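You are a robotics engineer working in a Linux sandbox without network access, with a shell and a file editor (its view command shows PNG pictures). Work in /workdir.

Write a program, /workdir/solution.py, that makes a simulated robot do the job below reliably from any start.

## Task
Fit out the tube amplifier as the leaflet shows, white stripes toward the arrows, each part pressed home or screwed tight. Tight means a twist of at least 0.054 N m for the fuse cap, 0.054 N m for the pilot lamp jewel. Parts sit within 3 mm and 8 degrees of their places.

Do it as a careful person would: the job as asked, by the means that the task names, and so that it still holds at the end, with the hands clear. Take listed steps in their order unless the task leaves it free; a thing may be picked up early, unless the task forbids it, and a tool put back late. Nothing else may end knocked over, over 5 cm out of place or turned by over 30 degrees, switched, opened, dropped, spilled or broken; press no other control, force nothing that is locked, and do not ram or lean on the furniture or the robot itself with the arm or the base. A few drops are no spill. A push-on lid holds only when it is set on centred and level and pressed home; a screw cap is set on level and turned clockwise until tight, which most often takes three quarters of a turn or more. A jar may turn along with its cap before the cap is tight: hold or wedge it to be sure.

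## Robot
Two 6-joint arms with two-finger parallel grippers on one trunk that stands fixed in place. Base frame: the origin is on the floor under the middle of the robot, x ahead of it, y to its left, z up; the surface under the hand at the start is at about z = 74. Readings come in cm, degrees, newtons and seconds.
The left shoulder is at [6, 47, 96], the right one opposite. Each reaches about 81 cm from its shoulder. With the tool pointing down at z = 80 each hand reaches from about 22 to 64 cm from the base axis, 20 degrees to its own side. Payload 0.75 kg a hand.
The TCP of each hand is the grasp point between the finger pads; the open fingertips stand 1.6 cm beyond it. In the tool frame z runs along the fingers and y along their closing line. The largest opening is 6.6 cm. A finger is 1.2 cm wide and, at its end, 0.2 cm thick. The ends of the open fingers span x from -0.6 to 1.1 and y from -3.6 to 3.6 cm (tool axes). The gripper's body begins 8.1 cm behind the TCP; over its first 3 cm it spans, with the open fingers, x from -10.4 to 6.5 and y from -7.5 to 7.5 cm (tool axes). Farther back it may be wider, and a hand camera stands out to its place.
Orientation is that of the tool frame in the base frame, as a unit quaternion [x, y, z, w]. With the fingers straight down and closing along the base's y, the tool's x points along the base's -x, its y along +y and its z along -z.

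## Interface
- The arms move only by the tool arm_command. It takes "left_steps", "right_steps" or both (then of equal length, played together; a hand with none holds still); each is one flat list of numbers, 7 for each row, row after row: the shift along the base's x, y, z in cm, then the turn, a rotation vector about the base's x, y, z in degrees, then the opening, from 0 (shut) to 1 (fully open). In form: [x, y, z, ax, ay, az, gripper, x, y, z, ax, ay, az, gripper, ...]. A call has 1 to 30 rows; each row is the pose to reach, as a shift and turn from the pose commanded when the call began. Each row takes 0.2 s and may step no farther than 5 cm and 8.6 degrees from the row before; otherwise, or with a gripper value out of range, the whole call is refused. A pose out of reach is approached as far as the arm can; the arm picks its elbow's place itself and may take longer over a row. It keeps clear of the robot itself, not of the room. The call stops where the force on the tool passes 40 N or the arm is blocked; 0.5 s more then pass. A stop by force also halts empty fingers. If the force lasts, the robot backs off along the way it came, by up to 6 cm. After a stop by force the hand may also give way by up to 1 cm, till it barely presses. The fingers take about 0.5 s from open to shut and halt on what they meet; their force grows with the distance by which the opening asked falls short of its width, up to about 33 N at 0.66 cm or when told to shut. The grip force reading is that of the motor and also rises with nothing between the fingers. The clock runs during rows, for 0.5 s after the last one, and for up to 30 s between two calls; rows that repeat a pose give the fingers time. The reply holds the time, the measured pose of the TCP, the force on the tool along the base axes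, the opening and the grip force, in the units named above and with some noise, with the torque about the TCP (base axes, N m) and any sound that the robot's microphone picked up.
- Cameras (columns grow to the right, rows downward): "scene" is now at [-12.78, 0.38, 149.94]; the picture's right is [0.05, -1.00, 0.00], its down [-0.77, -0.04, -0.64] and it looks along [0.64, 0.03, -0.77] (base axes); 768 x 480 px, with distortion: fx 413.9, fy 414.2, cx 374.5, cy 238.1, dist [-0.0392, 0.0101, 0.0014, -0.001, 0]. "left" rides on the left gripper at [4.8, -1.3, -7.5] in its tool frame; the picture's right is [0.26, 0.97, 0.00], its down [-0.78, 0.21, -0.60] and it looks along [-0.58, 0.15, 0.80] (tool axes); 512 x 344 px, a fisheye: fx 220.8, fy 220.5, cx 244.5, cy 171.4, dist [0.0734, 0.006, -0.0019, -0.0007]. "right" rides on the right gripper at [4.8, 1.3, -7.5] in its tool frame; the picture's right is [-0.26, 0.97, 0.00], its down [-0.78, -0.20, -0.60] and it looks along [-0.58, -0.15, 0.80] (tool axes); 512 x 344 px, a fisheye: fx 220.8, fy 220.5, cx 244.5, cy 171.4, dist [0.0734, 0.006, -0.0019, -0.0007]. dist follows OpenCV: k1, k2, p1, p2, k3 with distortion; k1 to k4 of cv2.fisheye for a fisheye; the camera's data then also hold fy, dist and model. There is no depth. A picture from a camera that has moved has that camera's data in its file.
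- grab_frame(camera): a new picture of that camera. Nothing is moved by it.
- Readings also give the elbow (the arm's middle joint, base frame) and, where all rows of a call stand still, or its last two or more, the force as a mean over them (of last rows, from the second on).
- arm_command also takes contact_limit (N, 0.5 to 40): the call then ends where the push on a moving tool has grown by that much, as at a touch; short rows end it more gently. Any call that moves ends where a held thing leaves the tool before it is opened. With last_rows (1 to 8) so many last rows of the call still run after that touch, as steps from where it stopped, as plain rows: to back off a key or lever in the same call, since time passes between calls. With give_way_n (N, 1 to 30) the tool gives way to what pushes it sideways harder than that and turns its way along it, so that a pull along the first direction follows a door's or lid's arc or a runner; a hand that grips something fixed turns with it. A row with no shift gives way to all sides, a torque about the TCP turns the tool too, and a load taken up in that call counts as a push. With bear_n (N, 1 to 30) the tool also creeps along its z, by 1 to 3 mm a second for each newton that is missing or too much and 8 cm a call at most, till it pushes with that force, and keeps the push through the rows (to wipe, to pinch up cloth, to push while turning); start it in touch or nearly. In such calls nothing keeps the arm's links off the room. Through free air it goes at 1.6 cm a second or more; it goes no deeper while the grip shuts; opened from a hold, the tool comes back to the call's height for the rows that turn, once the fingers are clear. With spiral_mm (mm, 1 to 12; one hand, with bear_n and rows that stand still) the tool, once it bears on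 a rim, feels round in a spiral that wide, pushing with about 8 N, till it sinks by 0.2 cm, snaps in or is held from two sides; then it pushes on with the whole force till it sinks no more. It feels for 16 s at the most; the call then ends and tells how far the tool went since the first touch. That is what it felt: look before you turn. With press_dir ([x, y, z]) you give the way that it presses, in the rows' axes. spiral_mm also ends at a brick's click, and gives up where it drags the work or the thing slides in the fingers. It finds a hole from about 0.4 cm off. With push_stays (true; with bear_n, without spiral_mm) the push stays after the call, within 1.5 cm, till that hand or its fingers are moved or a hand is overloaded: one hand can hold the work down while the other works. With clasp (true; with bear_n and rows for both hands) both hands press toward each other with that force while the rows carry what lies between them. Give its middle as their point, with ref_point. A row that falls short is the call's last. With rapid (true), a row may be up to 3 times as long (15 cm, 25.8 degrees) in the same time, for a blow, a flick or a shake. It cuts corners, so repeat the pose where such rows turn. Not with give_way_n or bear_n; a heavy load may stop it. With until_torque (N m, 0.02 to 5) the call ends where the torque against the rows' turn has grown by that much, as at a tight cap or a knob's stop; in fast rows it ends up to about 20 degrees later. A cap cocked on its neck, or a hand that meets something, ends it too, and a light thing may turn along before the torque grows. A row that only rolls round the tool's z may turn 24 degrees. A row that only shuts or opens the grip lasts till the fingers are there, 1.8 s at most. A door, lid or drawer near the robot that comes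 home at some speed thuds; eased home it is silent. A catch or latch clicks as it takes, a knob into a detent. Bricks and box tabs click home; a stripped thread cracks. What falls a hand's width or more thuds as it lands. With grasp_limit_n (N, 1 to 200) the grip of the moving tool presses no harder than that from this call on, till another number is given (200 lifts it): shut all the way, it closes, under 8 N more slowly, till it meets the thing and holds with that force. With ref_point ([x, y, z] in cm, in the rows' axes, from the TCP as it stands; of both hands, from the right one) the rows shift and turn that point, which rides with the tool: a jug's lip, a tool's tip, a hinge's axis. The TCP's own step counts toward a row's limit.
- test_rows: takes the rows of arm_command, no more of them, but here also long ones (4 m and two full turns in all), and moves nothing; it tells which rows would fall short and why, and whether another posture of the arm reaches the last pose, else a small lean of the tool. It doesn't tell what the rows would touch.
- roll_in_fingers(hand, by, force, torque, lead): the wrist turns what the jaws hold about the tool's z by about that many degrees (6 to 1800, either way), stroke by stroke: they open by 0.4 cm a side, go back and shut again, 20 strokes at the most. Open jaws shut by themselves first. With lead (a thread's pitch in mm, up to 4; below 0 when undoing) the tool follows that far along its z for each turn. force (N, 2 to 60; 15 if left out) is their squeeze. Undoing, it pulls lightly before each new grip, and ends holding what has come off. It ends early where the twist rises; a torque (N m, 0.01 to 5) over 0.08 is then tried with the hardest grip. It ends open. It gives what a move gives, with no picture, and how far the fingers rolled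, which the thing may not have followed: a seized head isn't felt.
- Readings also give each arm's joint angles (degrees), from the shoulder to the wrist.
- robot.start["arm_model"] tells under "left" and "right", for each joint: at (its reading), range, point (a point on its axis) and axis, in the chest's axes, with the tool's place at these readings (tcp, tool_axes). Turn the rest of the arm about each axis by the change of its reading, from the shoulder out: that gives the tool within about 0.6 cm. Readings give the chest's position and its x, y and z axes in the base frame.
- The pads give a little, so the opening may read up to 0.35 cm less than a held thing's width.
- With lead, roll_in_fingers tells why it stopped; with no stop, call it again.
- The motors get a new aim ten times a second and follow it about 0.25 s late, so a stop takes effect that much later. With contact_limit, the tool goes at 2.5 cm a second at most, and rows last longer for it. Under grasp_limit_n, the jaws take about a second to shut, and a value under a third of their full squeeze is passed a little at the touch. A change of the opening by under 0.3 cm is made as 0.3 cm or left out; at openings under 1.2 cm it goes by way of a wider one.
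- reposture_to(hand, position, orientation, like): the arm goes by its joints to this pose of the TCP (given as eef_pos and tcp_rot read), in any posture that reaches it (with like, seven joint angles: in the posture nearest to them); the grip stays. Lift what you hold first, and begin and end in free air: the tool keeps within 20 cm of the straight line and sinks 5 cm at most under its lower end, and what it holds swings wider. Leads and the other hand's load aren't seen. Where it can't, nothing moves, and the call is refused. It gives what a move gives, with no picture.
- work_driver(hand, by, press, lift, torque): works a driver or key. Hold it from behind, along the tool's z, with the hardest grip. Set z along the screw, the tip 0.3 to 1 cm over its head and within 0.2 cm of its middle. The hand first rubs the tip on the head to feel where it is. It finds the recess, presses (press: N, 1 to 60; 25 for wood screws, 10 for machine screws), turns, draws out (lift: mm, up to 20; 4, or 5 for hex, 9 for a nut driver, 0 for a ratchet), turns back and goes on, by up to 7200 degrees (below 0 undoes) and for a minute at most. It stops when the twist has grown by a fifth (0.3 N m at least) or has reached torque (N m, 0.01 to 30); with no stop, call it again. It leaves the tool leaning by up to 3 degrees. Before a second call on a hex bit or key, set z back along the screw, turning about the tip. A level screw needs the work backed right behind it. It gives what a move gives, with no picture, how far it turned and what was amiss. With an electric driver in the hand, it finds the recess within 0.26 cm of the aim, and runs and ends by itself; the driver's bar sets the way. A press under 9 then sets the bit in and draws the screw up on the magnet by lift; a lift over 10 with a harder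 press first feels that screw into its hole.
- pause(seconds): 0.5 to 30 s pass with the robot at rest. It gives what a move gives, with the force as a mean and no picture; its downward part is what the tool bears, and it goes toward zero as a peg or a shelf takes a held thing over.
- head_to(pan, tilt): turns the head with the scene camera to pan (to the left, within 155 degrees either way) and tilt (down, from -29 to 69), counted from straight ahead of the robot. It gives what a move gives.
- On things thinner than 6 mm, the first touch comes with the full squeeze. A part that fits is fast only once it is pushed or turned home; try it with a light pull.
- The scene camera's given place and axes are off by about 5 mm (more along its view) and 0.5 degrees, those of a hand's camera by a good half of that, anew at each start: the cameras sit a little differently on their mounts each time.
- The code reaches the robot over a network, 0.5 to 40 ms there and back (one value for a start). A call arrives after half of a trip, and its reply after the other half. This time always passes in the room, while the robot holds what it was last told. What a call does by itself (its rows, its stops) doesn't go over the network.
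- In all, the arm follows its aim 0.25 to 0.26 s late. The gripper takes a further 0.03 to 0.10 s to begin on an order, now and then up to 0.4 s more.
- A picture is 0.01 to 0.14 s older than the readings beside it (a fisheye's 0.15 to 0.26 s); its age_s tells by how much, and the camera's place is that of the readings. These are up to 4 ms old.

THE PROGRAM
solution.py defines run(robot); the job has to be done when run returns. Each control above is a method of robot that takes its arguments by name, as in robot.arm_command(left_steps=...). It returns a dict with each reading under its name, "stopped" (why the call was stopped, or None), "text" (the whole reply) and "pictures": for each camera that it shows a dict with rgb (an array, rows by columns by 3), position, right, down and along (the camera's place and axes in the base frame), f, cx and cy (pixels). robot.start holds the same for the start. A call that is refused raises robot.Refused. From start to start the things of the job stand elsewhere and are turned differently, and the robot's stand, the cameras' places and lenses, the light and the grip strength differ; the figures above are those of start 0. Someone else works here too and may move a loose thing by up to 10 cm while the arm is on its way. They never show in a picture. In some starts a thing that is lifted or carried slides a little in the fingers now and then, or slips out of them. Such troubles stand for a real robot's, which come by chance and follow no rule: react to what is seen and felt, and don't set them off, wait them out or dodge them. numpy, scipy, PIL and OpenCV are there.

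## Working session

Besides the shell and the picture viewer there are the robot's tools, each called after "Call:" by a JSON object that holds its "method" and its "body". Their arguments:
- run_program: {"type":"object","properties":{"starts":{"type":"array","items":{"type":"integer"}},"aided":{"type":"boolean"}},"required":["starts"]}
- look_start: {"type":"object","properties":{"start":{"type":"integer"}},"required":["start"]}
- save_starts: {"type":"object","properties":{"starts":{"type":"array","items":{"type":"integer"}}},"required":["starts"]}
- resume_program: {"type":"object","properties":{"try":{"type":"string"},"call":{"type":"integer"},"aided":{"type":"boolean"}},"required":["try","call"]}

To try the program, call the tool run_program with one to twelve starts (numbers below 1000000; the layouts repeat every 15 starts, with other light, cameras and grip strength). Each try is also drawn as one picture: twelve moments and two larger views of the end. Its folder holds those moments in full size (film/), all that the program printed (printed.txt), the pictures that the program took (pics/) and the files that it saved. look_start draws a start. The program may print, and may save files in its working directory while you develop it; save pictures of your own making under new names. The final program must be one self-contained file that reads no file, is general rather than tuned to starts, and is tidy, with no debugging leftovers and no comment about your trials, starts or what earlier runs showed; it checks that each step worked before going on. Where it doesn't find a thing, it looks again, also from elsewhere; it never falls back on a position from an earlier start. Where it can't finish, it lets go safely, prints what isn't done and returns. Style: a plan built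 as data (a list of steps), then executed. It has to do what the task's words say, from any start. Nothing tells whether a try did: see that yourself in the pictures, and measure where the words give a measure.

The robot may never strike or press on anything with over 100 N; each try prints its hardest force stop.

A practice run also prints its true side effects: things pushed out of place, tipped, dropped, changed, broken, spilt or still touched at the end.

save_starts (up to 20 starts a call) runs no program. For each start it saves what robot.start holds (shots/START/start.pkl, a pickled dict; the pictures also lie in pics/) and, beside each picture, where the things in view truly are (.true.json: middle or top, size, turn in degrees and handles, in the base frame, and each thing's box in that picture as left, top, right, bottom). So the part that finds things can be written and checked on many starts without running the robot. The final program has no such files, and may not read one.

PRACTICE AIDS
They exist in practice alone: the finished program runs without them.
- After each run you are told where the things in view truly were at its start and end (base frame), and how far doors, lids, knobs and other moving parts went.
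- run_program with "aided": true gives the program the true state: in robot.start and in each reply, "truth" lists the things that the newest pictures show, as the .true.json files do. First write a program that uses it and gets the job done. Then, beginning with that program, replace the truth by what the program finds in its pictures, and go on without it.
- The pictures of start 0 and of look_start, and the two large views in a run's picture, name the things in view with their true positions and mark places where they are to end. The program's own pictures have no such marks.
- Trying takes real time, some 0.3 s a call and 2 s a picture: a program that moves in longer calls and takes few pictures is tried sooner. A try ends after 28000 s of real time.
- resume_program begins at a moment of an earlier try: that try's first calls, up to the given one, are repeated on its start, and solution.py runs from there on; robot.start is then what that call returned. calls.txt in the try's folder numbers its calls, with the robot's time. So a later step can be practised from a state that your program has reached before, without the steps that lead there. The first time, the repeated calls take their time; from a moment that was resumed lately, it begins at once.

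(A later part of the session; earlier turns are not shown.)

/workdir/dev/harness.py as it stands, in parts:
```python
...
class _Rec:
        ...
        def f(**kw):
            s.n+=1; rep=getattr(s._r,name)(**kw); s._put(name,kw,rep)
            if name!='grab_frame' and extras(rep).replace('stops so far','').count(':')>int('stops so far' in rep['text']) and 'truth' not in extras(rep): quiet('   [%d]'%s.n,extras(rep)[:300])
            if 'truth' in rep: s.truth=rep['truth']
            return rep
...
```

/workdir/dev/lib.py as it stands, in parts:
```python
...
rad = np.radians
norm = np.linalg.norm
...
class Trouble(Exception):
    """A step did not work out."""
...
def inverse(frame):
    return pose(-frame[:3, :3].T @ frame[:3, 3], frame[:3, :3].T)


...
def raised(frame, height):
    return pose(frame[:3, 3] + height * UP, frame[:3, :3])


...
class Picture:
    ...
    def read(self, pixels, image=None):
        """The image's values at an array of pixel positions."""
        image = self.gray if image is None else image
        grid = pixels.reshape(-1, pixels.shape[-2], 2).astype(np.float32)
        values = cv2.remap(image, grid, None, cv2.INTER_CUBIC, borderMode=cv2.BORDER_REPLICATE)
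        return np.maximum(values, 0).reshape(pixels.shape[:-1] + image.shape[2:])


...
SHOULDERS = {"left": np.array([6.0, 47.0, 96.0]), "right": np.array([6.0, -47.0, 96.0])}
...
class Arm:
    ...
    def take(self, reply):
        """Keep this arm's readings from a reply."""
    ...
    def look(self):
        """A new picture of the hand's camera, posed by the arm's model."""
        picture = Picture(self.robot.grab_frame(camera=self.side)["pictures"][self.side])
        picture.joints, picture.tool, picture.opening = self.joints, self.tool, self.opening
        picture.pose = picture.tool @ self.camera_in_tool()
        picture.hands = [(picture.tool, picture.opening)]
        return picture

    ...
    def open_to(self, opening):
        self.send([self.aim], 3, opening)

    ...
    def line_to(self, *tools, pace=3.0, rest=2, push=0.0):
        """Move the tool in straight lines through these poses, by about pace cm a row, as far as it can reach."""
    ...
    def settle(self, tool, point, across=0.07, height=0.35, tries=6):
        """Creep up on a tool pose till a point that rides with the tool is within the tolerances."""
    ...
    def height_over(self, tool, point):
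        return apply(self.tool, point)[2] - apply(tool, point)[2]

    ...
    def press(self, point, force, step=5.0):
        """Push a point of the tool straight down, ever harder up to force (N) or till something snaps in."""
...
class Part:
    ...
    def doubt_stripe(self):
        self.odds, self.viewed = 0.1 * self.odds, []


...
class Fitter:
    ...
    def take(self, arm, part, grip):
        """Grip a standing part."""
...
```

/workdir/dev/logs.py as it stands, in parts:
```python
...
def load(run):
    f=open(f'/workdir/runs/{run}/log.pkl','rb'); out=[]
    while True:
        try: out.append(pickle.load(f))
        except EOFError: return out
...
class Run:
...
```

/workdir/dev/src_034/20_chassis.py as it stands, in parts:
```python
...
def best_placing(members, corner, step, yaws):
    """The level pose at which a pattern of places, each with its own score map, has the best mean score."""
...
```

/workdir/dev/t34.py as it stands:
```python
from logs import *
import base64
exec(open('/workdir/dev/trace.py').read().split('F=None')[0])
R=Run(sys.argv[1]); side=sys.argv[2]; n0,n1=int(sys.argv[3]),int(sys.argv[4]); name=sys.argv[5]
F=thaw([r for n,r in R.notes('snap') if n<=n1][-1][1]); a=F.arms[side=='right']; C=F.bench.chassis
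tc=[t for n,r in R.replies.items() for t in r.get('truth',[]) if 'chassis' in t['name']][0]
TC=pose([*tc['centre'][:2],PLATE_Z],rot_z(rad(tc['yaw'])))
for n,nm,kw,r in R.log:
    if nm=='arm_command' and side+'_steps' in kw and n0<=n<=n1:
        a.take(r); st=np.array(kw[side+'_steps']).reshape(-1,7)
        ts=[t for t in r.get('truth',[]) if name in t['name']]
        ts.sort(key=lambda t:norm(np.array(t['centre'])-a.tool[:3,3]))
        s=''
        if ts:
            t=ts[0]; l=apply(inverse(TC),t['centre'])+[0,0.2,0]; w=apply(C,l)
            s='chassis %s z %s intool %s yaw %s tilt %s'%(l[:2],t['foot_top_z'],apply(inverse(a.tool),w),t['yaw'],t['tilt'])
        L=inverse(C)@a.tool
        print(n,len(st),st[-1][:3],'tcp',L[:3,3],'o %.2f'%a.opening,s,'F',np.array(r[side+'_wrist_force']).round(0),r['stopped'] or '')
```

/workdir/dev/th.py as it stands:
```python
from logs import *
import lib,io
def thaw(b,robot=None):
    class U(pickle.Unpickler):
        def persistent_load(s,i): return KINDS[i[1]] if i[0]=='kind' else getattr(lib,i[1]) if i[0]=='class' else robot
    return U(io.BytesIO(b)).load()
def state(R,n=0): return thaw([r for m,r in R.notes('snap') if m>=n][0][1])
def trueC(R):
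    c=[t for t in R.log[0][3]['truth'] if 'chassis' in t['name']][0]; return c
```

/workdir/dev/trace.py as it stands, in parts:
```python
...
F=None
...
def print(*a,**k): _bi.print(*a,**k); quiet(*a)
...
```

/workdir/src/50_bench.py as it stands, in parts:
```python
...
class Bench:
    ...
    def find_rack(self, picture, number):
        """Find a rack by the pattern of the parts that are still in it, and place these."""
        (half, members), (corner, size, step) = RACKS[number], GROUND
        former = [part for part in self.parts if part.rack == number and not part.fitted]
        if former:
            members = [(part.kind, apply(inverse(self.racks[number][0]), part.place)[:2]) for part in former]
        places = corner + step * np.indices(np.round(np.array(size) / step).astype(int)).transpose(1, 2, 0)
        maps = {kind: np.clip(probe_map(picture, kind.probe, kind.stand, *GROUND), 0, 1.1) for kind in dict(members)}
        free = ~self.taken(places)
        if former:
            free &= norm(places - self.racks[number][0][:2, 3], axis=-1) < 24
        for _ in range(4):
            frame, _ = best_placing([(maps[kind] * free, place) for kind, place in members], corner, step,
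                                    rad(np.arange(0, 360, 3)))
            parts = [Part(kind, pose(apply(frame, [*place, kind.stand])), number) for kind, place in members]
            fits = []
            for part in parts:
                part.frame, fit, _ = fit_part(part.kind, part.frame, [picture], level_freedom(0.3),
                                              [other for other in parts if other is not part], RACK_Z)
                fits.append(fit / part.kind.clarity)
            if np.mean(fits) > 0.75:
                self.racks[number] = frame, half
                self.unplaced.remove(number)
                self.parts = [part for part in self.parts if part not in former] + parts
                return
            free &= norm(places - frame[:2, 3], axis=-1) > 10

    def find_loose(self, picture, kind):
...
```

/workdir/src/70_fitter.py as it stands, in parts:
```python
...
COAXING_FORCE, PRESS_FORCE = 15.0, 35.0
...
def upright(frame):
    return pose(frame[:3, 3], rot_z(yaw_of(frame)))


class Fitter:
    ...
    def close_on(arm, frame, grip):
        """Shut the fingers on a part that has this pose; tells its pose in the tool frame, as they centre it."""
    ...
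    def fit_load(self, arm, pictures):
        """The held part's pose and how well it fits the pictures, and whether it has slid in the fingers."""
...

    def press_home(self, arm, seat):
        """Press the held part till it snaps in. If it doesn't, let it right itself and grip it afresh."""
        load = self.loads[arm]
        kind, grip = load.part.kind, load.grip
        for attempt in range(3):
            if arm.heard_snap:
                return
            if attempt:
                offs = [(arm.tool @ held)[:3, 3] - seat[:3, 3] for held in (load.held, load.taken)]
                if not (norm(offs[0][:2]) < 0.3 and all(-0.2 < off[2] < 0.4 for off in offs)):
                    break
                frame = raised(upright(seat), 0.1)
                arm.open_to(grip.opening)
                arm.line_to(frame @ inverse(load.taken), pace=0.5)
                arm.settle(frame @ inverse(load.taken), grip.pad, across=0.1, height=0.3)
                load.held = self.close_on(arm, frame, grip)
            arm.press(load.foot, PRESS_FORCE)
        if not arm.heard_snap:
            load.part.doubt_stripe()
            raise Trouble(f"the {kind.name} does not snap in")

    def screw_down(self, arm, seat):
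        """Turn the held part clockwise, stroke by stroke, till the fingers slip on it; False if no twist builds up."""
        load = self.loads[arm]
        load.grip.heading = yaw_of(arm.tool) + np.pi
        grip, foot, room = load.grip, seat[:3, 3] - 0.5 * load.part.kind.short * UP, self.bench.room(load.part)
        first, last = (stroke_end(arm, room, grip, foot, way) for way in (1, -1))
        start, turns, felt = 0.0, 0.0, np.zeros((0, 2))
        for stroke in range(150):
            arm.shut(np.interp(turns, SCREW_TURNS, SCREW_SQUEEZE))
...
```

```bash
cd /workdir/dev; python3 t34.py 034_start79 right 233 258 capac | cut -c1-200; python3 t34.py 034_start85 right 270 290 capac | cut -c1-200
```

```text
234 3 [ 0.33 -0.17 -0.51] tcp [14.63  0.92 10.61] o 3.36 chassis [14.62  1.05] z [81.9, 90.8] intool [ 1.02 -0.09  3.78] yaw -89.0 tilt 1 F [-5. -2.  2.] 
235 3 [-0.03  0.33  0.05] tcp [14.44  1.13 10.56] o 3.36 chassis [14.42  1.25] z [81.9, 90.8] intool [ 1.07 -0.07  3.71] yaw -89.0 tilt 0 F [4. 2. 3.] 
236 3 [-0.21 -0.12 -0.08] tcp [14.48  0.91 10.51] o 3.36 chassis [14.52  1.05] z [81.8, 90.7] intool [ 1.07 -0.14  3.76] yaw -89.0 tilt 1 F [-3. -2.  1.] 
237 3 [ 0.3  -0.14  2.37] tcp [14.48  0.96 10.7 ] o 3.36 chassis [14.52  1.05] z [82.0, 90.9] intool [ 1.09 -0.11  3.64] yaw -89.0 tilt 0 F [18. 10. -2.] 
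238 3 [ 0.08  0.02 -0.32] tcp [14.46  0.98 10.58] o 3.36 chassis [14.52  1.15] z [81.9, 90.8] intool [ 1.08 -0.15  3.73] yaw -89.0 tilt 0 F [16. 11. -1.] 
239 3 [-0.04 -0.05 -0.35] tcp [14.56  0.99 10.22] o 3.36 chassis [14.52  1.15] z [81.5, 90.4] intool [ 1.04 -0.06  3.68] yaw -89.0 tilt 0 F [16. 11. -2.] 
240 3 [-0.22  0.21 -0.35] tcp [14.47  0.89 10.09] o 3.36 chassis [14.52  1.05] z [81.4, 90.3] intool [ 1.12 -0.12  3.72] yaw -88.0 tilt 1 F [15.  9. -2.] 
241 3 [-0.04 -0.05 -0.35] tcp [14.51  0.82  9.66] o 3.36 chassis [14.52  1.05] z [80.9, 89.9] intool [ 1.08 -0.13  3.71] yaw -88.0 tilt 1 F [16. 10. -1.] 
242 3 [-0.02 -0.04 -0.34] tcp [14.52  0.81  9.57] o 3.36 chassis [14.52  1.05] z [80.9, 89.8] intool [ 1.1  -0.14  3.72] yaw -88.0 tilt 1 F [14.  9. -2.] 
243 3 [-0.02 -0.04 -0.34] tcp [14.55  0.81  9.52] o 3.36 chassis [14.52  1.05] z [80.8, 89.8] intool [ 1.08 -0.11  3.67] yaw -89.0 tilt 1 F [14.  8.  1.] 
244 7 [-0.4  -0.27 -2.37] tcp [14.58  0.8   9.34] o 3.36 chassis [14.52  1.05] z [80.6, 89.6] intool [ 1.07 -0.08  3.7 ] yaw -89.0 tilt 1 F [ 0. -0.  7.] 
245 4 [-0.34 -0.19 -0.94] tcp [14.57  0.73  9.06] o 3.36 chassis [14.52  0.95] z [80.4, 89.3] intool [ 1.08 -0.07  3.71] yaw -89.0 tilt 1 F [ 6.  3. 13.] 
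246 4 [-0.26 -0.18 -1.01] tcp [14.6   0.68  8.97] o 3.36 chassis [14.62  0.95] z [80.2, 89.2] intool [ 1.08 -0.15  3.73] yaw -89.0 tilt 2 F [ 2.  2. 17.] 
247 4 [0.99 0.59 3.47] tcp [14.61  0.68  8.98] o 3.36 chassis [14.62  0.95] z [80.2, 89.2] intool [ 1.08 -0.15  3.74] yaw -89.0 tilt 2 F [ 2.  1. -1.] 
248 6 [-0.52 -0.3  -2.05] tcp [14.6   0.69  8.97] o 3.36 chassis [14.62  0.95] z [80.2, 89.2] intool [ 1.1  -0.15  3.71] yaw -89.0 tilt 2 F [ 7.  5. 12.] 
249 4 [-0.32 -0.2  -0.77] tcp [14.61  0.69  8.94] o 3.36 chassis [14.62  0.95] z [80.2, 89.2] intool [ 1.09 -0.14  3.68] yaw -89.0 tilt 2 F [10.  6. 18.] 
250 4 [-0.33 -0.21 -0.77] tcp [14.63  0.67  8.91] o 3.36 chassis [14.62  0.95] z [80.2, 89.2] intool [ 1.05 -0.15  3.67] yaw -89.0 tilt 2 F [ 2.  2. 18.] 
251 4 [-0.33 -0.21 -0.76] tcp [14.69  0.57  8.87] o 3.36 chassis [14.61  0.85] z [80.1, 89.3] intool [ 0.98 -0.08  3.66] yaw -89.0 tilt 3 F [ 4.  2. 22.] 
252 4 [-0.29 -0.18 -0.74] tcp [14.75  0.48  8.83] o 3.36 chassis [14.71  0.84] z [80.0, 89.2] intool [ 0.94 -0.16  3.72] yaw -89.0 tilt 4 F [ 6.  4. 26.] 
253 4 [-0.25 -0.14 -0.73] tcp [14.86  0.36  8.56] o 3.36 chassis [14.71  0.74] z [79.8, 89.1] intool [ 0.8  -0.09  3.69] yaw -89.0 tilt 6 F [ 3.  2. 29.] 
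254 4 [-0.19 -0.09 -0.93] tcp [14.87  0.38  8.39] o 3.36 chassis [14.71  0.74] z [79.7, 89.1] intool [ 0.78 -0.09  3.53] yaw -90.0 tilt 6 F [ 4.  2. 34.] 
255 6 [1.94 1.06 6.15] tcp [14.87  0.39  8.4 ] o 3.36 chassis [14.71  0.84] z [79.7, 89.0] intool [ 0.73 -0.14  3.56] yaw -90.0 tilt 5 F [5. 3. 1.] 
256 2 [ 0.02 -0.    0.01] tcp [14.87  0.38  8.4 ] o 3.36 chassis [14.71  0.84] z [79.7, 89.0] intool [ 0.72 -0.15  3.56] yaw -90.0 tilt 5 F [-2. -1. -3.] 
257 7 [0.14 0.04 3.32] tcp [15.01  0.19  8.73] o 3.36 chassis [14.71  0.74] z [79.7, 89.1] intool [ 0.57 -0.1   3.94] yaw -90.0 tilt 6 F [  2.   3. -29.] 
258 24 [  9.46 -24.45  -5.84] tcp [39.33  9.7   7.31] o 3.33 chassis [39.6  11.31] z [77.0, 86.6] intool [-0.03 -0.09  5.36] yaw -135.0 tilt 9 F [3. 1. 6.] 
270 3 [-0.03  0.01 -0.34] tcp [12.2  -4.36 10.47] o 3.37 chassis [12.18 -4.5 ] z [81.3, 90.2] intool [1.45 0.05 4.02] yaw -83.0 tilt 0 F [16. 11. -0.] 
271 3 [-0.01  0.02 -0.34] tcp [12.2 -4.4 10.1] o 3.37 chassis [12.18 -4.5 ] z [81.0, 89.9] intool [1.43 0.03 4.05] yaw -83.0 tilt 0 F [16. 12. -0.] 
272 3 [-0.02  0.02 -0.33] tcp [12.21 -4.35 10.03] o 3.37 chassis [12.19 -4.4 ] z [80.9, 89.8] intool [1.37 0.02 4.  ] yaw -83.0 tilt 0 F [16. 12.  1.] 
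273 3 [-0.05 -0.01 -0.34] tcp [12.23 -4.38  9.96] o 3.37 chassis [12.29 -4.41] z [80.8, 89.8] intool [ 1.42 -0.07  4.02] yaw -83.0 tilt 1 F [14. 10.  2.] 
274 7 [-0.37 -0.3  -2.74] tcp [12.29 -4.43  9.68] o 3.37 chassis [12.28 -4.51] z [80.6, 89.5] intool [ 1.46 -0.    4.03] yaw -83.0 tilt 1 F [-5. -4.  7.] 
275 4 [-0.26 -0.14 -1.12] tcp [12.26 -4.45  9.46] o 3.37 chassis [12.28 -4.51] z [80.3, 89.3] intool [ 1.44 -0.03  4.02] yaw -83.0 tilt 1 F [ 4.  4. 14.] 
276 4 [-0.22 -0.14 -1.04] tcp [12.26 -4.43  9.33] o 3.37 chassis [12.28 -4.51] z [80.2, 89.2] intool [ 1.44 -0.02  3.98] yaw -83.0 tilt 1 F [ 2.  3. 18.] 
277 4 [0.87 0.58 3.89] tcp [12.27 -4.5   9.39] o 3.37 chassis [12.28 -4.51] z [80.2, 89.2] intool [ 1.39 -0.03  4.07] yaw -83.0 tilt 1 F [-10.  -6.  -8.] 
278 6 [-0.5  -0.35 -2.3 ] tcp [12.28 -4.5   9.36] o 3.37 chassis [12.26 -4.61] z [80.2, 89.2] intool [1.47 0.01 4.  ] yaw -83.0 tilt 1 F [-1. -1.  9.] 
279 4 [-0.29 -0.18 -0.88] tcp [12.29 -4.49  9.35] o 3.37 chassis [12.26 -4.61] z [80.2, 89.2] intool [1.49 0.01 3.99] yaw -83.0 tilt 1 F [10.  7. 16.] 
280 4 [-0.33 -0.2  -0.86] tcp [12.32 -4.67  9.27] o 3.37 chassis [12.25 -4.71] z [80.1, 89.2] intool [1.35 0.05 3.94] yaw -83.0 tilt 2 F [-6. -2. 15.] 
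281 4 [-0.25 -0.19 -0.91] tcp [12.35 -4.73  9.16] o 3.37 chassis [12.25 -4.71] z [80.0, 89.1] intool [1.28 0.06 3.96] yaw -83.0 tilt 3 F [-2.  1. 20.] 
282 4 [-0.27 -0.2  -0.92] tcp [12.37 -4.78  8.9 ] o 3.37 chassis [12.25 -4.71] z [79.7, 88.9] intool [1.21 0.07 4.02] yaw -83.0 tilt 4 F [ 6.  6. 28.] 
283 5 [1.31 0.99 5.4 ] tcp [12.37 -4.83  8.94] o 3.37 chassis [12.25 -4.71] z [79.8, 88.9] intool [1.18 0.06 4.08] yaw -83.0 tilt 4 F [-10.  -7.  -7.] 
284 4 [0. 0. 0.] tcp [12.34 -4.8   8.97] o 4.66 chassis [12.25 -4.71] z [79.8, 88.9] intool [1.22 0.04 4.09] yaw -83.0 tilt 4 F [ 0.  0. -0.] 
285 10 [-0.03  0.07  5.25] tcp [12.37 -4.86 12.8 ] o 4.66 chassis [12.25 -4.71] z [79.8, 88.9] intool [2.35 0.04 7.76] yaw -83.0 tilt 4 F [-0.  0. -7.] 
287 28 [  2.74 -18.87 -14.81] tcp [30.8  -3.73  1.08] o 1.77 chassis [14.46  0.99] z [79.8, 88.8] intool [-12.28 -12.31   0.22] yaw -84.0 tilt 2 F [-6. -1.  2.] 
289 6 [-0.07  0.2  -1.55] tcp [30.79 -3.83 -0.43] o 1.77 chassis [14.46  0.99] z [79.8, 88.8] intool [-12.74 -12.33  -1.25] yaw -84.0 tilt 2 F [-0. -0.  4.] 
```

```bash
cd /workdir/dev; cat > t56.py <<'E'
# drift of the hand during presses
from th import *
import re
for run in sorted(os.listdir('/workdir/runs')):
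    if run[:3] not in sys.argv[1].split(','): continue
    L=open('/workdir/runs/%s/trace.txt'%run).read().split('\n'); R=Run(run); F=state(R); C=F.bench.chassis
    calls={n:(kw,r) for n,nm,kw,r in R.log if nm=='arm_command'}
    kind=None; last=0; out=[]
    for l in L:
        m=re.match(r'\[(\d+)\] +(\S+) ?(\S+)?',l)
        if not m: continue
        n=int(m[1])
        if m[2]=='=====': kind=m[3]
        if m[2]=='choose': side=m[3]
        if m[2]=='pressed' and kind[:3] in sys.argv[2]:
            a=F.arms[side=='right']; ns=[k for k in range(last,n+1) if k in calls]; P=[]
            for k in ns: a.take(calls[k][1]); P.append((a.tool,calls[k][1][side+'_wrist_force'][2]))
            rd=(P[0][0][:3,3]-SHOULDERS[side])*[1,1,0]; rd/=norm(rd)
            out.append('  %s@%d '%(kind[:3],n)+' '.join('%d:%d/%d'%(f,round(10*(T[:3,3]-P[0][0][:3,3])@rd),round(10*(T[2,3]-P[0][0][2,3]))) for T,f in P[1:-1])+(' S' if 'snap' in l else ''))
        last=n
    print(run); print('\n'.join(out))
E
python3 t56.py 034 cap,rec
```

```text
034_start78
  rec@203 12:0/-1 19:0/-1 16:-5/-2 S
  cap@235 7:-1/-2 13:-2/-6 16:-2/-7
  cap@240 11:0/0 12:0/0 16:0/-1 20:-1/-4 S
  cap@264 4:0/-4 15:-1/-8 18:-1/-9
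  cap@269 10:0/0 16:0/-1 15:-2/-2 20:-3/-4 S
034_start79
  rec@210 10:0/0 15:1/-1 S
  cap@247 7:0/-2 12:-1/-5 17:-1/-5
  cap@255 12:0/0 17:0/0 17:0/-1 22:-1/-1 25:-2/-2 29:-4/-4 33:-4/-6
  cap@315 12:0/0 13:0/0 15:0/-1 19:-2/-4 S
  cap@353 11:0/0 17:0/0 19:0/-1 20:-1/-2 23:-2/-5 S
034_start80
  rec@226 7:0/0 19:0/-1 21:-3/-2 S
  cap@264 12:0/0 16:0/-1 17:-2/-3 26:-2/-5 S
  cap@293 9:0/-2 9:-1/-3 18:-1/-5
  cap@297 14:0/0 14:0/-1 15:-1/-3 S
034_start81
  rec@234 10:0/0 16:0/0 18:0/-1 20:1/-1 S
  cap@268 10:0/0 14:0/0 16:0/-1 20:-1/-4 S
  cap@302 9:0/0 14:0/0 16:0/-1 20:-2/-5 S
034_start82
  rec@215 6:0/0 15:0/-1 21:-2/-1 S
  cap@270 12:0/0 15:0/0 19:0/-1 23:-1/-5 S
  cap@309 9:0/0 13:0/-1 18:0/-4 27:0/-5 29:0/-5 31:-2/-6 S
034_start83
  rec@203 8:0/0 18:0/-1 15:-3/-1 S
  cap@242 10:0/0 15:0/-1 21:0/-1 22:-1/-2 22:-4/-5 S
  cap@272 13:0/0 14:0/-1 20:0/-1 21:-1/-2 28:-2/-5 S
034_start84
  rec@213 8:0/-1 15:0/-1 19:0/-1 23:-4/-2 S
  cap@255 10:0/0 16:0/-1 19:0/-1 20:-2/-6 S
  cap@287 4:-1/-4 11:-1/-7 19:0/-10
  cap@291 10:0/0 12:0/0 20:0/-2 S
034_start85
  rec@210 7:0/-1 18:-4/-2 S
  cap@242 6:0/-3 11:-1/-6 17:-1/-10
  cap@246 9:1/0 16:1/-1 20:-1/-2 S
  cap@277 6:-1/-3 13:-1/-5 18:0/-6
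  cap@283 9:0/0 16:0/0 14:-2/-1 20:-2/-2 27:-3/-5 S
```

```bash
cd /workdir; grep -A26 "^\[1005\] =====" runs/034_start84/trace.txt | cut -c1-190; grep -A14 "^\[884\] =====" runs/034_start85/trace.txt | tail -8| cut -c1-190;  grep -A22 "^\[950\] =====" runs/034_start82/trace.txt | tail -16| cut -c1-190; cd dev; python3 t34.py 034_start84 right 1034 1066 knob | cut -c1-190
```

```text
[1005] ===== knob (8.5, -8.8)
[1005] choose right [ 37.85 -23.84  74.  ] cost 0.1 h 1.4 lean 18 head -108 turn 114  
[1007]  locate 1 True 0.78 [ 37.86 -23.81] TRUE d [-0.15 -0.44  0.  ] yaw -20 tilt 0
[1011]  locate 1 True 0.79 [ 37.87 -23.86] TRUE d [-0.2  -0.45  0.  ] yaw -20 tilt 0
[1011]  locate 2 True 0.71 [ 37.87 -23.84] TRUE d [-0.18 -0.44  0.  ] yaw -20 tilt 0
[1014]  lower h -0.04 off [0.07 0.06] rot [ 0.8 -0.8  0.1] F [1.1, 1.7, 3.6]
[1015]  took opening 2.26 of 2.26 pad off [ 0.09  0.02 -0.05]
[1018]  view fits 0.64 0.64  moved [-0.01  0.02  0.  ] marks 22 at [ 8.74 -8.92  3.65] yaw -152.2 tilt [-0.4  0.4] TRUE d [-0.08 -0.19 -0.05] yaw 93 tilt 1
[1021]  view fits 0.69 0.69  moved [ 0.01  0.03 -0.02] marks 22 at [ 8.43 -8.86  2.58] yaw -151.9 tilt [ 0.5 -0.2] TRUE d [-0.07 -0.28  0.02] yaw 93 tilt 1
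[1033]  lower h 0.11 off [0.07 0.02] rot [-0.3 -0.  -0.2] F [-8.9, -9.1, 5.1]
[1041]  pressed [ 8.54 -9.09  0.02] yaw -153.1 tilt [0.1 0.1] []
   [1053] stops so far: 6, the hardest at 48 N | stopped in row 4 (right hand): the force on the tool passed its limit at 40 N (the readings are from after the stop); the commanded pose is n
[1054]  pressed [ 8.51 -8.88  0.27] yaw -152.4 tilt [0.8 0. ] []
   [1063] heard: snap | stops so far: 6, the hardest at 48 N
[1064]  pressed [ 8.52 -8.85  0.12] yaw -151.7 tilt [-0.4 -0.2] ['snap']
[1067]  END fit 0.66 [ 0.    0.   -0.01] tilt 0.1 marks 20 TRUE d [-0.05 -0.23  0.  ] yaw 82 tilt 0
[1067] ===== knob (14.5, -8.8)
[1070] choose right [ 33.43 -30.31  74.  ] cost 0.0 h 1.4 lean 18 head -108 turn 138  
[1073]  locate 1 True 0.77 [ 33.47 -30.32] 
[1075]  locate 1 True 0.77 [ 33.46 -30.3 ] 
[1075]  locate 2 True 0.75 [ 33.46 -30.31] 
[1078]  lower h -0.01 off [0.04 0.02] rot [ 0.1 -0.2 -0.5] F [-4.7, -2.0, 3.7]
[1079]  took opening 2.26 of 2.26 pad off [ 0.07  0.01 -0.02]
[1082]  view fits 0.60 0.60  moved [-0.    0.02 -0.02] marks None at [14.54 -8.82  3.81] yaw -127.8 tilt [-0.5  0. ] 
[1084]  view fits 0.58 0.58  moved [-0.03  0.03  0.  ] marks None at [14.45 -8.78  2.92] yaw -127.8 tilt [0.4 0.2] 
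[1094]  lower h 0.13 off [-0.02  0.  ] rot [0.2 0.7 0.4] F [-6.3, -3.9, 6.7]
   [1098] heard: snap | stops so far: 6, the hardest at 48 N
[901]  view fits 0.62 0.62  moved [ 0.02  0.03 -0.03] marks 26 at [ 2.72 -8.66  3.61] yaw -29.8 tilt [-0.1  0.1] TRUE d [-0.04 -0.27 -0.01] yaw -141 tilt 1
[904]  view fits 0.62 0.62  moved [ 0.01  0.01 -0.02] marks 24 at [ 2.53 -8.72  2.68] yaw -29.5 tilt [-0.1  0. ] TRUE d [-0.05 -0.29 -0.08] yaw -141 tilt 1
[908]  lower h 1.17 off [0.08 0.13] rot [-0.3  0.1 -0. ] F [-5.0, -4.2, 6.1]
[912]  pressed [ 2.52 -8.81  0.29] yaw -29.1 tilt [-0.5  0.4] []
   [915] heard: snap | stops so far: 4, the hardest at 51 N
[916]  pressed [ 2.51 -8.83  0.18] yaw -28.8 tilt [-0.3  0.5] ['snap']
[919]  END fit 0.75 [ 0.02  0.01 -0.04] tilt 0.2 marks 22 TRUE d [-0.03 -0.21  0.  ] yaw -139 tilt 0
[919] ===== knob (8.5, -8.8)
[959]  lower h -0.22 off [-0.11 -0.05] rot [-0.   0.4 -0.2] F [-4.6, -2.4, 3.4]
[963]  took opening 2.26 of 2.26 pad off [0.03 0.01 0.11]
[967]  view fits 0.66 0.67  moved [-0.04  0.02  0.05] marks 13 at [14.63 -8.5   3.74] yaw -53.3 tilt [ 0.3 -0.2] TRUE d [ 0.07 -0.4  -0.14] yaw -163 tilt 0
[970]  view fits 0.62 0.62  moved [-0.04  0.    0.04] marks 13 at [14.5  -8.91  2.52] yaw -53.0 tilt [-0.4  0.5] TRUE d [ 0.   -0.29 -0.02] yaw -163 tilt 1
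[975]  lower h 1.21 off [ 0.36 -0.13] rot [-0.4 -0.2 -0.1] F [0.0, -3.2, 6.5]
[980]  view fits 0.64 0.64  moved [-0.06  0.02  0.06] marks 13 at [14.55 -8.91  2.76] yaw -53.0 tilt [-0.   0.3] TRUE d [ 0.05 -0.29 -0.06] yaw -163 tilt 1
[988]  lower h 1.18 off [ 0.31 -0.07] rot [0.4 0.5 0.2] F [0.1, -3.6, 10.4]
[993]  view fits 0.69 0.69  moved [-0.05  0.02  0.05] marks 13 at [14.44 -8.71  2.8 ] yaw -52.9 tilt [0.3 0.1] TRUE d [ 0.06 -0.29  0.  ] yaw -163 tilt 1
[999]  lower h 1.19 off [ 0.25 -0.08] rot [-0.4  0.2  0.1] F [-5.1, -5.8, 8.7]
[1004]  view fits 0.72 0.73  moved [-0.05  0.02  0.06] marks 14 at [14.68 -8.86  2.84] yaw -53.3 tilt [0.4 0.5] TRUE d [ 0.02 -0.34 -0.04] yaw -163 tilt 1
[1011]  lower h 0.09 off [-0.01  0.03] rot [-0.6  0.2 -0.1] F [-3.5, -4.7, 5.9]
   [1014] heard: snap | stops so far: 5, the hardest at 62 N
[1015]  pressed [14.45 -8.8   0.21] yaw -53.2 tilt [-0.3  0.1] ['snap']
[1018]  END fit 0.78 [ 0.02 -0.01 -0.03] tilt 0.1 marks 8 TRUE d [ 0.  -0.3  0. ] yaw -163 tilt 0
All parts are fitted.
real time 1758, cpu 62, calls 1019
1034 4 [-0.47 -0.46 -0.7 ] tcp [ 8.49 -8.84  2.74] o 2.26 chassis [ 8.45 -8.83] z [79.9, 82.0] intool [0.42 0.05 1.37] yaw -1.0 tilt 1 F [ 7.  6. 13.] 
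1035 4 [-0.32 -0.22 -0.78] tcp [ 8.51 -8.89  2.73] o 2.26 chassis [ 8.45 -8.83] z [79.9, 82.0] intool [0.37 0.05 1.38] yaw -1.0 tilt 1 F [ 1. -0. 14.] 
1036 4 [-0.4  -0.31 -0.77] tcp [ 8.53 -8.9   2.74] o 2.26 chassis [ 8.45 -8.83] z [79.9, 82.0] intool [0.36 0.07 1.39] yaw -1.0 tilt 1 F [ 7.  6. 18.] 
1037 4 [-0.39 -0.3  -0.73] tcp [ 8.52 -8.91  2.73] o 2.26 chassis [ 8.45 -8.83] z [79.9, 82.0] intool [0.35 0.06 1.39] yaw -2.0 tilt 1 F [ 6.  4. 20.] 
1038 4 [-0.41 -0.33 -0.74] tcp [ 8.52 -8.92  2.72] o 2.26 chassis [ 8.45 -8.83] z [79.9, 82.0] intool [0.33 0.06 1.38] yaw -2.0 tilt 0 F [ 9.  6. 22.] 
1039 4 [-0.39 -0.32 -0.72] tcp [ 8.55 -9.    2.65] o 2.26 chassis [ 8.45 -8.83] z [79.9, 82.0] intool [0.23 0.07 1.34] yaw -3.0 tilt 0 F [ 4.  1. 21.] 
1040 4 [-0.36 -0.32 -0.76] tcp [ 8.6  -9.15  2.45] o 2.26 chassis [ 8.45 -8.83] z [79.9, 82.0] intool [0.01 0.1  1.2 ] yaw -6.0 tilt 0 F [21. 18. 27.] 
1041 6 [2.53 2.23 6.31] tcp [ 8.56 -9.16  2.48] o 2.22 chassis [ 8.45 -8.83] z [79.9, 82.0] intool [-0.    0.06  1.14] yaw -7.0 tilt 0 F [-5. -8. -2.] 
1042 4 [0. 0. 0.] tcp [ 8.56 -9.16  2.49] o 3.44 chassis [ 8.45 -8.83] z [79.9, 82.0] intool [-0.    0.07  1.14] yaw -9.0 tilt 0 F [-2. -3. -0.] 
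1043 5 [0.46 0.13 0.63] tcp [ 8.58 -9.24  2.41] o 3.44 chassis [ 8.45 -8.83] z [79.9, 82.0] intool [-0.11  0.06  1.09] yaw -9.0 tilt 0 F [ 1.  3. -3.] 
1044 3 [0.59 0.31 1.46] tcp [ 8.25 -8.77  3.28] o 3.44 chassis [ 8.45 -8.83] z [79.9, 82.0] intool [ 0.68 -0.22  1.75] yaw -9.0 tilt 0 F [ 6.  7. -6.] 
1045 3 [-0.39 -0.46 -2.43] tcp [ 8.43 -8.77  2.92] o 3.44 chassis [ 8.45 -8.83] z [79.9, 82.0] intool [ 0.52 -0.02  1.42] yaw -9.0 tilt 0 F [-10. -10.   0.] 
1046 3 [-0.13 -0.06 -0.19] tcp [ 8.46 -8.79  2.85] o 3.44 chassis [ 8.45 -8.83] z [79.9, 82.0] intool [0.48 0.01 1.37] yaw -9.0 tilt 0 F [-8. -8.  1.] 
1047 4 [0. 0. 0.] tcp [ 8.5  -8.76  2.84] o 2.18 chassis [ 8.45 -8.83] z [79.9, 82.0] intool [0.49 0.05 1.35] yaw -10.0 tilt 0 F [-8. -8.  1.] 
1048 5 [-0.7  -0.4  -1.22] tcp [ 8.51 -8.76  2.82] o 2.18 chassis [ 8.45 -8.83] z [79.9, 82.0] intool [0.5  0.06 1.33] yaw -10.0 tilt 0 F [ 8.  7. 13.] 
1049 4 [-0.35 -0.26 -0.78] tcp [ 8.52 -8.79  2.8 ] o 2.18 chassis [ 8.45 -8.83] z [79.9, 82.0] intool [0.49 0.06 1.41] yaw -10.0 tilt 0 F [ 6.  5. 15.] 
1050 4 [-0.37 -0.29 -0.77] tcp [ 8.54 -8.79  2.8 ] o 2.18 chassis [ 8.45 -8.83] z [79.9, 82.0] intool [0.48 0.08 1.42] yaw -10.0 tilt 0 F [13. 12. 18.] 
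1051 4 [-0.36 -0.28 -0.74] tcp [ 8.57 -8.8   2.79] o 2.18 chassis [ 8.45 -8.83] z [79.9, 82.0] intool [0.46 0.1  1.41] yaw -11.0 tilt 1 F [12. 11. 20.] 
1052 4 [-0.39 -0.3  -0.73] tcp [ 8.57 -8.81  2.79] o 2.18 chassis [ 8.45 -8.83] z [79.9, 82.0] intool [0.45 0.1  1.42] yaw -11.0 tilt 1 F [19. 16. 24.] 
1053 4 [-0.4  -0.31 -0.71] tcp [ 8.55 -8.81  2.8 ] o 2.18 chassis [ 8.45 -8.83] z [79.9, 82.1] intool [0.43 0.08 1.33] yaw -12.0 tilt 1 F [-3. -3.  1.] stopped in row 4 (right hand): the for
1054 2 [0. 0. 0.] tcp [ 8.54 -8.8   2.82] o 2.18 chassis [ 8.45 -8.83] z [79.9, 82.1] intool [0.44 0.07 1.35] yaw -12.0 tilt 1 F [-2. -3. -0.] 
1055 4 [0. 0. 0.] tcp [ 8.55 -8.81  2.83] o 3.48 chassis [ 8.45 -8.83] z [79.9, 82.0] intool [0.44 0.08 1.36] yaw -12.0 tilt 0 F [-4. -3. -0.] 
1056 5 [-0.26  0.11 -1.04] tcp [ 8.66 -8.95  2.24] o 3.48 chassis [ 8.45 -8.83] z [79.9, 82.0] intool [0.09 0.2  0.85] yaw -12.0 tilt 0 F [-12. -13.   1.] 
1057 3 [0.31 0.41 2.42] tcp [ 8.42 -9.01  2.7 ] o 3.48 chassis [ 8.45 -8.83] z [79.9, 82.0] intool [ 0.22 -0.06  1.29] yaw -12.0 tilt 0 F [ 4.  4. -6.] 
1058 3 [ 0.13 -0.11  0.04] tcp [ 8.47 -8.87  2.77] o 3.48 chassis [ 8.45 -8.83] z [79.9, 82.0] intool [0.36 0.02 1.33] yaw -12.0 tilt 0 F [ 4.  2. -5.] 
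1059 4 [0. 0. 0.] tcp [ 8.46 -8.84  2.83] o 2.18 chassis [ 8.35 -8.84] z [80.0, 82.1] intool [0.4  0.11 1.37] yaw -12.0 tilt 0 F [4. 3. 0.] 
1060 9 [-0.79 -0.84 -3.52] tcp [ 8.48 -8.84  2.77] o 2.18 chassis [ 8.45 -8.83] z [79.9, 82.0] intool [0.4  0.03 1.31] yaw -12.0 tilt 0 F [-3. -2. 13.] 
1061 4 [-0.34 -0.25 -0.81] tcp [ 8.48 -8.85  2.76] o 2.18 chassis [ 8.45 -8.83] z [79.9, 82.0] intool [0.41 0.03 1.4 ] yaw -12.0 tilt 0 F [-1. -2. 16.] 
1062 4 [-0.32 -0.24 -0.75] tcp [ 8.5  -8.86  2.75] o 2.18 chassis [ 8.45 -8.83] z [79.9, 82.0] intool [0.4  0.05 1.39] yaw -12.0 tilt 0 F [-0. -1. 20.] 
1063 4 [-0.34 -0.24 -0.74] tcp [ 8.52 -8.85  2.66] o 2.15 chassis [ 8.45 -8.83] z [79.8, 81.9] intool [0.41 0.07 1.4 ] yaw -12.0 tilt 0 F [ 4.  2. 21.] 
1064 5 [1.56 1.2  4.27] tcp [ 8.5  -8.85  2.66] o 2.15 chassis [ 8.45 -8.83] z [79.8, 81.9] intool [0.38 0.05 1.3 ] yaw -12.0 tilt 0 F [6. 6. 1.] 
1065 4 [0. 0. 0.] tcp [ 8.5  -8.84  2.67] o 3.48 chassis [ 8.45 -8.83] z [79.8, 81.9] intool [0.39 0.06 1.31] yaw -12.0 tilt 0 F [-3. -2. -0.] 
1066 8 [0.17 0.21 4.21] tcp [ 8.63 -8.94  5.26] o 3.48 chassis [ 8.45 -8.83] z [79.8, 81.9] intool [1.02 0.21 3.82] yaw -12.0 tilt 0 F [-2. -2. -6.] 
```

```bash
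cd /workdir/dev; cat > t57.py <<'E'
# force step at the snap
from th import *
import re
for run in sorted(os.listdir('/workdir/runs')):
    if run[:3] not in sys.argv[1].split(','): continue
    L=open('/workdir/runs/%s/trace.txt'%run).read().split('\n'); log=load(run)
    calls={n:(kw,r) for n,nm,kw,r in log if nm=='arm_command'}
    kind=None; last=0; out=[]; cur=[]
    for l in L:
        m=re.match(r'\[(\d+)\] +(\S+) ?(\S+)?',l)
        if not m: continue
        n=int(m[1])
        if m[2]=='=====':
            if kind!=m[3]: out.append('|'+m[3][:2])
            kind=m[3]
        if m[2]=='choose': side=m[3]
        if m[2]=='pressed':
            ns=[k for k in range(last+1,n) if k in calls]; f=[calls[k][1][side+'_wrist_force'][2] for k in ns]
            out.append(('%d'%max(f[-3:] or [0]))+('' if 'snap' in l else '-'))
        last=n
    print(run[-2:],' '.join(o for o in out if o not in('|fu','|je')), 'grip %.0f'%max(r['left_finger_force'] for kw,r in calls.values()))
E
python3 t57.py 027,032,034
```

```text
60 |po 22 19 12 18 |re 19 |ca 26 18 |pr 15 14 24 |sh 24 18 19 |kn 17 16 18 grip 34
61 |po 13 9 15 23 |re 17 |ca 15 21 |pr 19 15 18 |sh 22 22 21 |kn 15 20 20 grip 34
62 |po 15 16 15 0 |re 24 |ca 21 26 |pr 16 11 22 |sh 20 18 22 |kn 19 20 16 grip 34
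63 |po 12 22 18 |re 13 |ca 18 22 |pr 20 14 18 |sh 19 22 21 |kn 27 18 19 grip 34
64 |po 22 18 16 21 |re 16 |ca 21 0 |pr 12 18 19 |sh 15 23 17 |kn 15 19 13 grip 34
65 |po 11 18 23 18 |re 20 |ca 24 28 |pr 19 12 24 |sh 14 12 22 |kn 12 17 15 grip 34
69 |po 9 24 16 22 |re 19 |ca 16 16 |pr 14 26 19 |sh 14 36 21 |kn 20 22 20 grip 34
70 |po 12 17 17 19 |re 23 |ca 23 24 |pr 11 13 18 |sh 17 15 20 |kn 17 15 21 grip 34
66 |po 19 16 21 18 |re 32 |ca 27 29 |pr 18 20 21 |sh 23 16 20 |kn 14 16 22 grip 34
67 |po 22 21 21 13 |re 21 |ca 19 16- 27 |pr 33- 15 17 |sh 15 16 22 |kn 13 22 14 grip 34
68 |po 20- 19 14 14 16 |re 23 |ca 13 24 |pr 15 19 7 |sh 19 19 22 |kn 20 19 21 grip 34
71 |po 19 |re 16 |ca 23 20 |pr 27- 10 17 16 |sh 17 27 15 |kn 15 15 19 grip 34
72 |po 17 20 22 13 |re 22 |ca 25 20 |pr 21 11 17 |sh 16 19 17 |kn 17 24 22 grip 34
73 |po 18 22 18 16 |re 11 |ca 23 16- 24 |pr 13 18 13 |sh 21 18 17 |kn 18 22 20 grip 34
74 |po |re 18- 19- 22- 18- |ca 19- 27 |pr 19 12 18- 19 |sh 14 20 12 |kn 17 17 19 grip 34
77 |po 17 18 20 22- 22- 17- 21- 19 |re 20 |ca 19- 18 14- 20 |pr 13 26 10 |sh 23 18 21 |kn 20 15 21 grip 34
78 |po 16 21 19 17 |re 19 |ca 16- 20 18- 20 |pr 14 17 18 |sh 13 23 21 |kn 8 15 13 grip 33
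79 |po 15 18 22 23 |re 15 |ca 17- 33- 19 23 |pr 7 18 21 |sh 17 17 23 |kn 25 21 25 grip 34
80 |po 16 15 21 14 |re 21 |ca 26 18- 15 |pr 13 9 15 |sh 20 9 18 |kn 14 17 14 grip 34
81 |po 23 21 20 15 |re 20 |ca 20 20 |pr 14 14 |sh 16 17 |kn 17 21 23 grip 34
82 |po 22 10 15 19 |re 21 |ca 23 31 |pr 12 19 10 |sh 16 17 21 |kn 24 26 17 grip 34
83 |po 17 17 15 19 |re 18 |ca 22 28 |pr 18 14 9 |sh 15 24 17 |kn 17 16 23 grip 34
84 |po 15 18 14 15 |re 23 |ca 20 19- 20 |pr 14 13 11 |sh 13 18 21 |kn 16 27- 24- 20 20 grip 34
85 |po 10 13 17 17 |re 18 |ca 17- 20 18- 27 |pr 17 18 22 |sh 20 23 17 |kn 15- 20 20 17- 23 grip 33
```

```bash
cd /workdir; python3 - <<'E'
def sub(f,a,b):
    s=open(f).read(); assert s.count(a)==1,(f,a,s.count(a)); open(f,'w').write(s.replace(a,b))
s=open('src/70_fitter.py').read()
a=s.index('    def press_home('); b=s.index('    def screw_down(')
s=s[:a]+'''    def press_home(self, arm, seat):
        """Press the held part till it snaps in. If it doesn't, draw it upright; then let it right itself."""
        load = self.loads[arm]
        kind, grip = load.part.kind, load.grip
        for failures in range(5):
            if arm.heard_snap:
                return
            if failures:
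                tool = seat @ inverse(load.held)
                arm.settle(raised(tool, np.clip(arm.height_over(tool, load.foot), 0, 0.5)), load.foot, tries=3)
            if failures > 1:
                off = self.fit_load(arm, [arm.look()])[0][:3, 3] - seat[:3, 3]
                if norm(off[:2]) > 0.35 or not -0.3 < off[2] < 0.35 * (kind.rim - kind.home) + 0.15:
                    break
                frame = raised(upright(seat), 0.1)
                arm.open_to(grip.opening)
                arm.line_to(frame @ inverse(load.taken), pace=0.5)
                arm.settle(frame @ inverse(load.taken), grip.pad, across=0.1, height=0.3)
                load.held = self.close_on(arm, frame, grip)
            arm.press(load.foot, PRESS_FORCE)
        if not arm.heard_snap:
            load.part.doubt_stripe()
            raise Trouble(f"the {kind.name} does not snap in")

'''+s[b:]
open('src/70_fitter.py','w').write(s)
E
grep -n "0.35 \* (kind.rim" src/70_fitter.py
```

```text
326:                if norm(off[:2]) > 0.35 or not -0.3 < off[2] < 0.35 * (kind.rim - kind.home) + 0.15:
```

```bash
cd /workdir; python3 - <<'E'
def sub(f,a,b):
    s=open(f).read(); assert s.count(a)==1,(f,a,s.count(a)); open(f,'w').write(s.replace(a,b))
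sub('src/70_fitter.py','raised(tool, np.clip(arm.height_over(tool, load.foot), 0, 0.5))','raised(tool, arm.height_over(tool, load.foot))')
sub('src/50_bench.py','''        for _ in range(4):
            frame, _ = best_placing([(maps[kind] * free, place) for kind, place in members], corner, step,
                                    rad(np.arange(0, 360, 3)))
            parts''','''        for trial in range(-bool(former), 4):  # first where it was, if it was seen before
            frame = self.racks[number][0] if trial < 0 else best_placing(
                [(maps[kind] * free, place) for kind, place in members], corner, step, rad(np.arange(0, 360, 3)))[0]
            parts''')
sub('src/50_bench.py','''            free &= norm(places - frame[:2, 3], axis=-1) > 10
''','''            if trial >= 0:
                free &= norm(places - frame[:2, 3], axis=-1) > 10
''')
E
./build.sh dev/trace.py dev/go_on.py; cat dev/harness.py; grep -n "def best_placing" -A22 src/20_chassis.py
```

```text
# ---- development harness
import pickle as _pickle, traceback as _tb, time as _time, zlib as _zlib
np.set_printoptions(precision=2,suppress=True,linewidth=200)
class _Rec:
    def __init__(s,r):
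        s._r=r; s.start=r.start; s.Refused=r.Refused; s.n=0; s.truth=r.start.get('truth'); s.f=open('log.pkl','wb'); s._put('start',{},r.start)
    def _put(s,name,kw,rep):
        rep=dict(rep); rep['pictures']={c:{**p,'rgb':None} for c,p in rep.get('pictures',{}).items()}
        _pickle.dump((s.n,name,kw,rep),s.f); s.f.flush()
    def note(s,name,obj): _pickle.dump((s.n,'note:'+name,None,obj),s.f); s.f.flush()
    def __getattr__(s,name):
        def f(**kw):
            s.n+=1; rep=getattr(s._r,name)(**kw); s._put(name,kw,rep)
            if name!='grab_frame' and extras(rep).replace('stops so far','').count(':')>int('stops so far' in rep['text']) and 'truth' not in extras(rep): quiet('   [%d]'%s.n,extras(rep)[:300])
            if 'truth' in rep: s.truth=rep['truth']
            return rep
        return f
    def __reduce__(s): return (int,())
def extras(rep):
    std=('eef_pos','tcp_rot','wrist_force','moment','opening','finger_force','joint angles','elbow','chest','head pan','clock','joints allow','mean force')
    return ' | '.join(l for l in rep['text'].split('\n') if not any(k in l.split(':')[0] for k in std))
_run=run
def run(robot):
    r=_Rec(robot); t=_time.time()
    try: _run(r)
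    except Exception: print(_tb.format_exc())
    print('real time %.0f, cpu %.0f, calls %d'%(_time.time()-t,_time.process_time(),r.n))
138:def best_placing(members, corner, step, yaws):
139-    """The level pose at which a pattern of places, each with its own score map, has the best mean score."""
140-    best = (None, -np.inf)
141-    for yaw in yaws:
142-        total = 0
143-        for scores, place in members:
144-            rows, columns = rot_z(yaw)[:2, :2] @ place[:2] / step
145-            total = total + cv2.warpAffine(scores, np.array([[1, 0, -columns], [0, 1, -rows]]), scores.shape[::-1])
146-        peak = np.unravel_index(np.argmax(total), total.shape)
147-        if total[peak] / len(members) > best[1]:
148-            best = pose([*(corner + step * np.array(peak)), 0], rot_z(yaw)), total[peak] / len(members)
149-    return best
150-
151-
```

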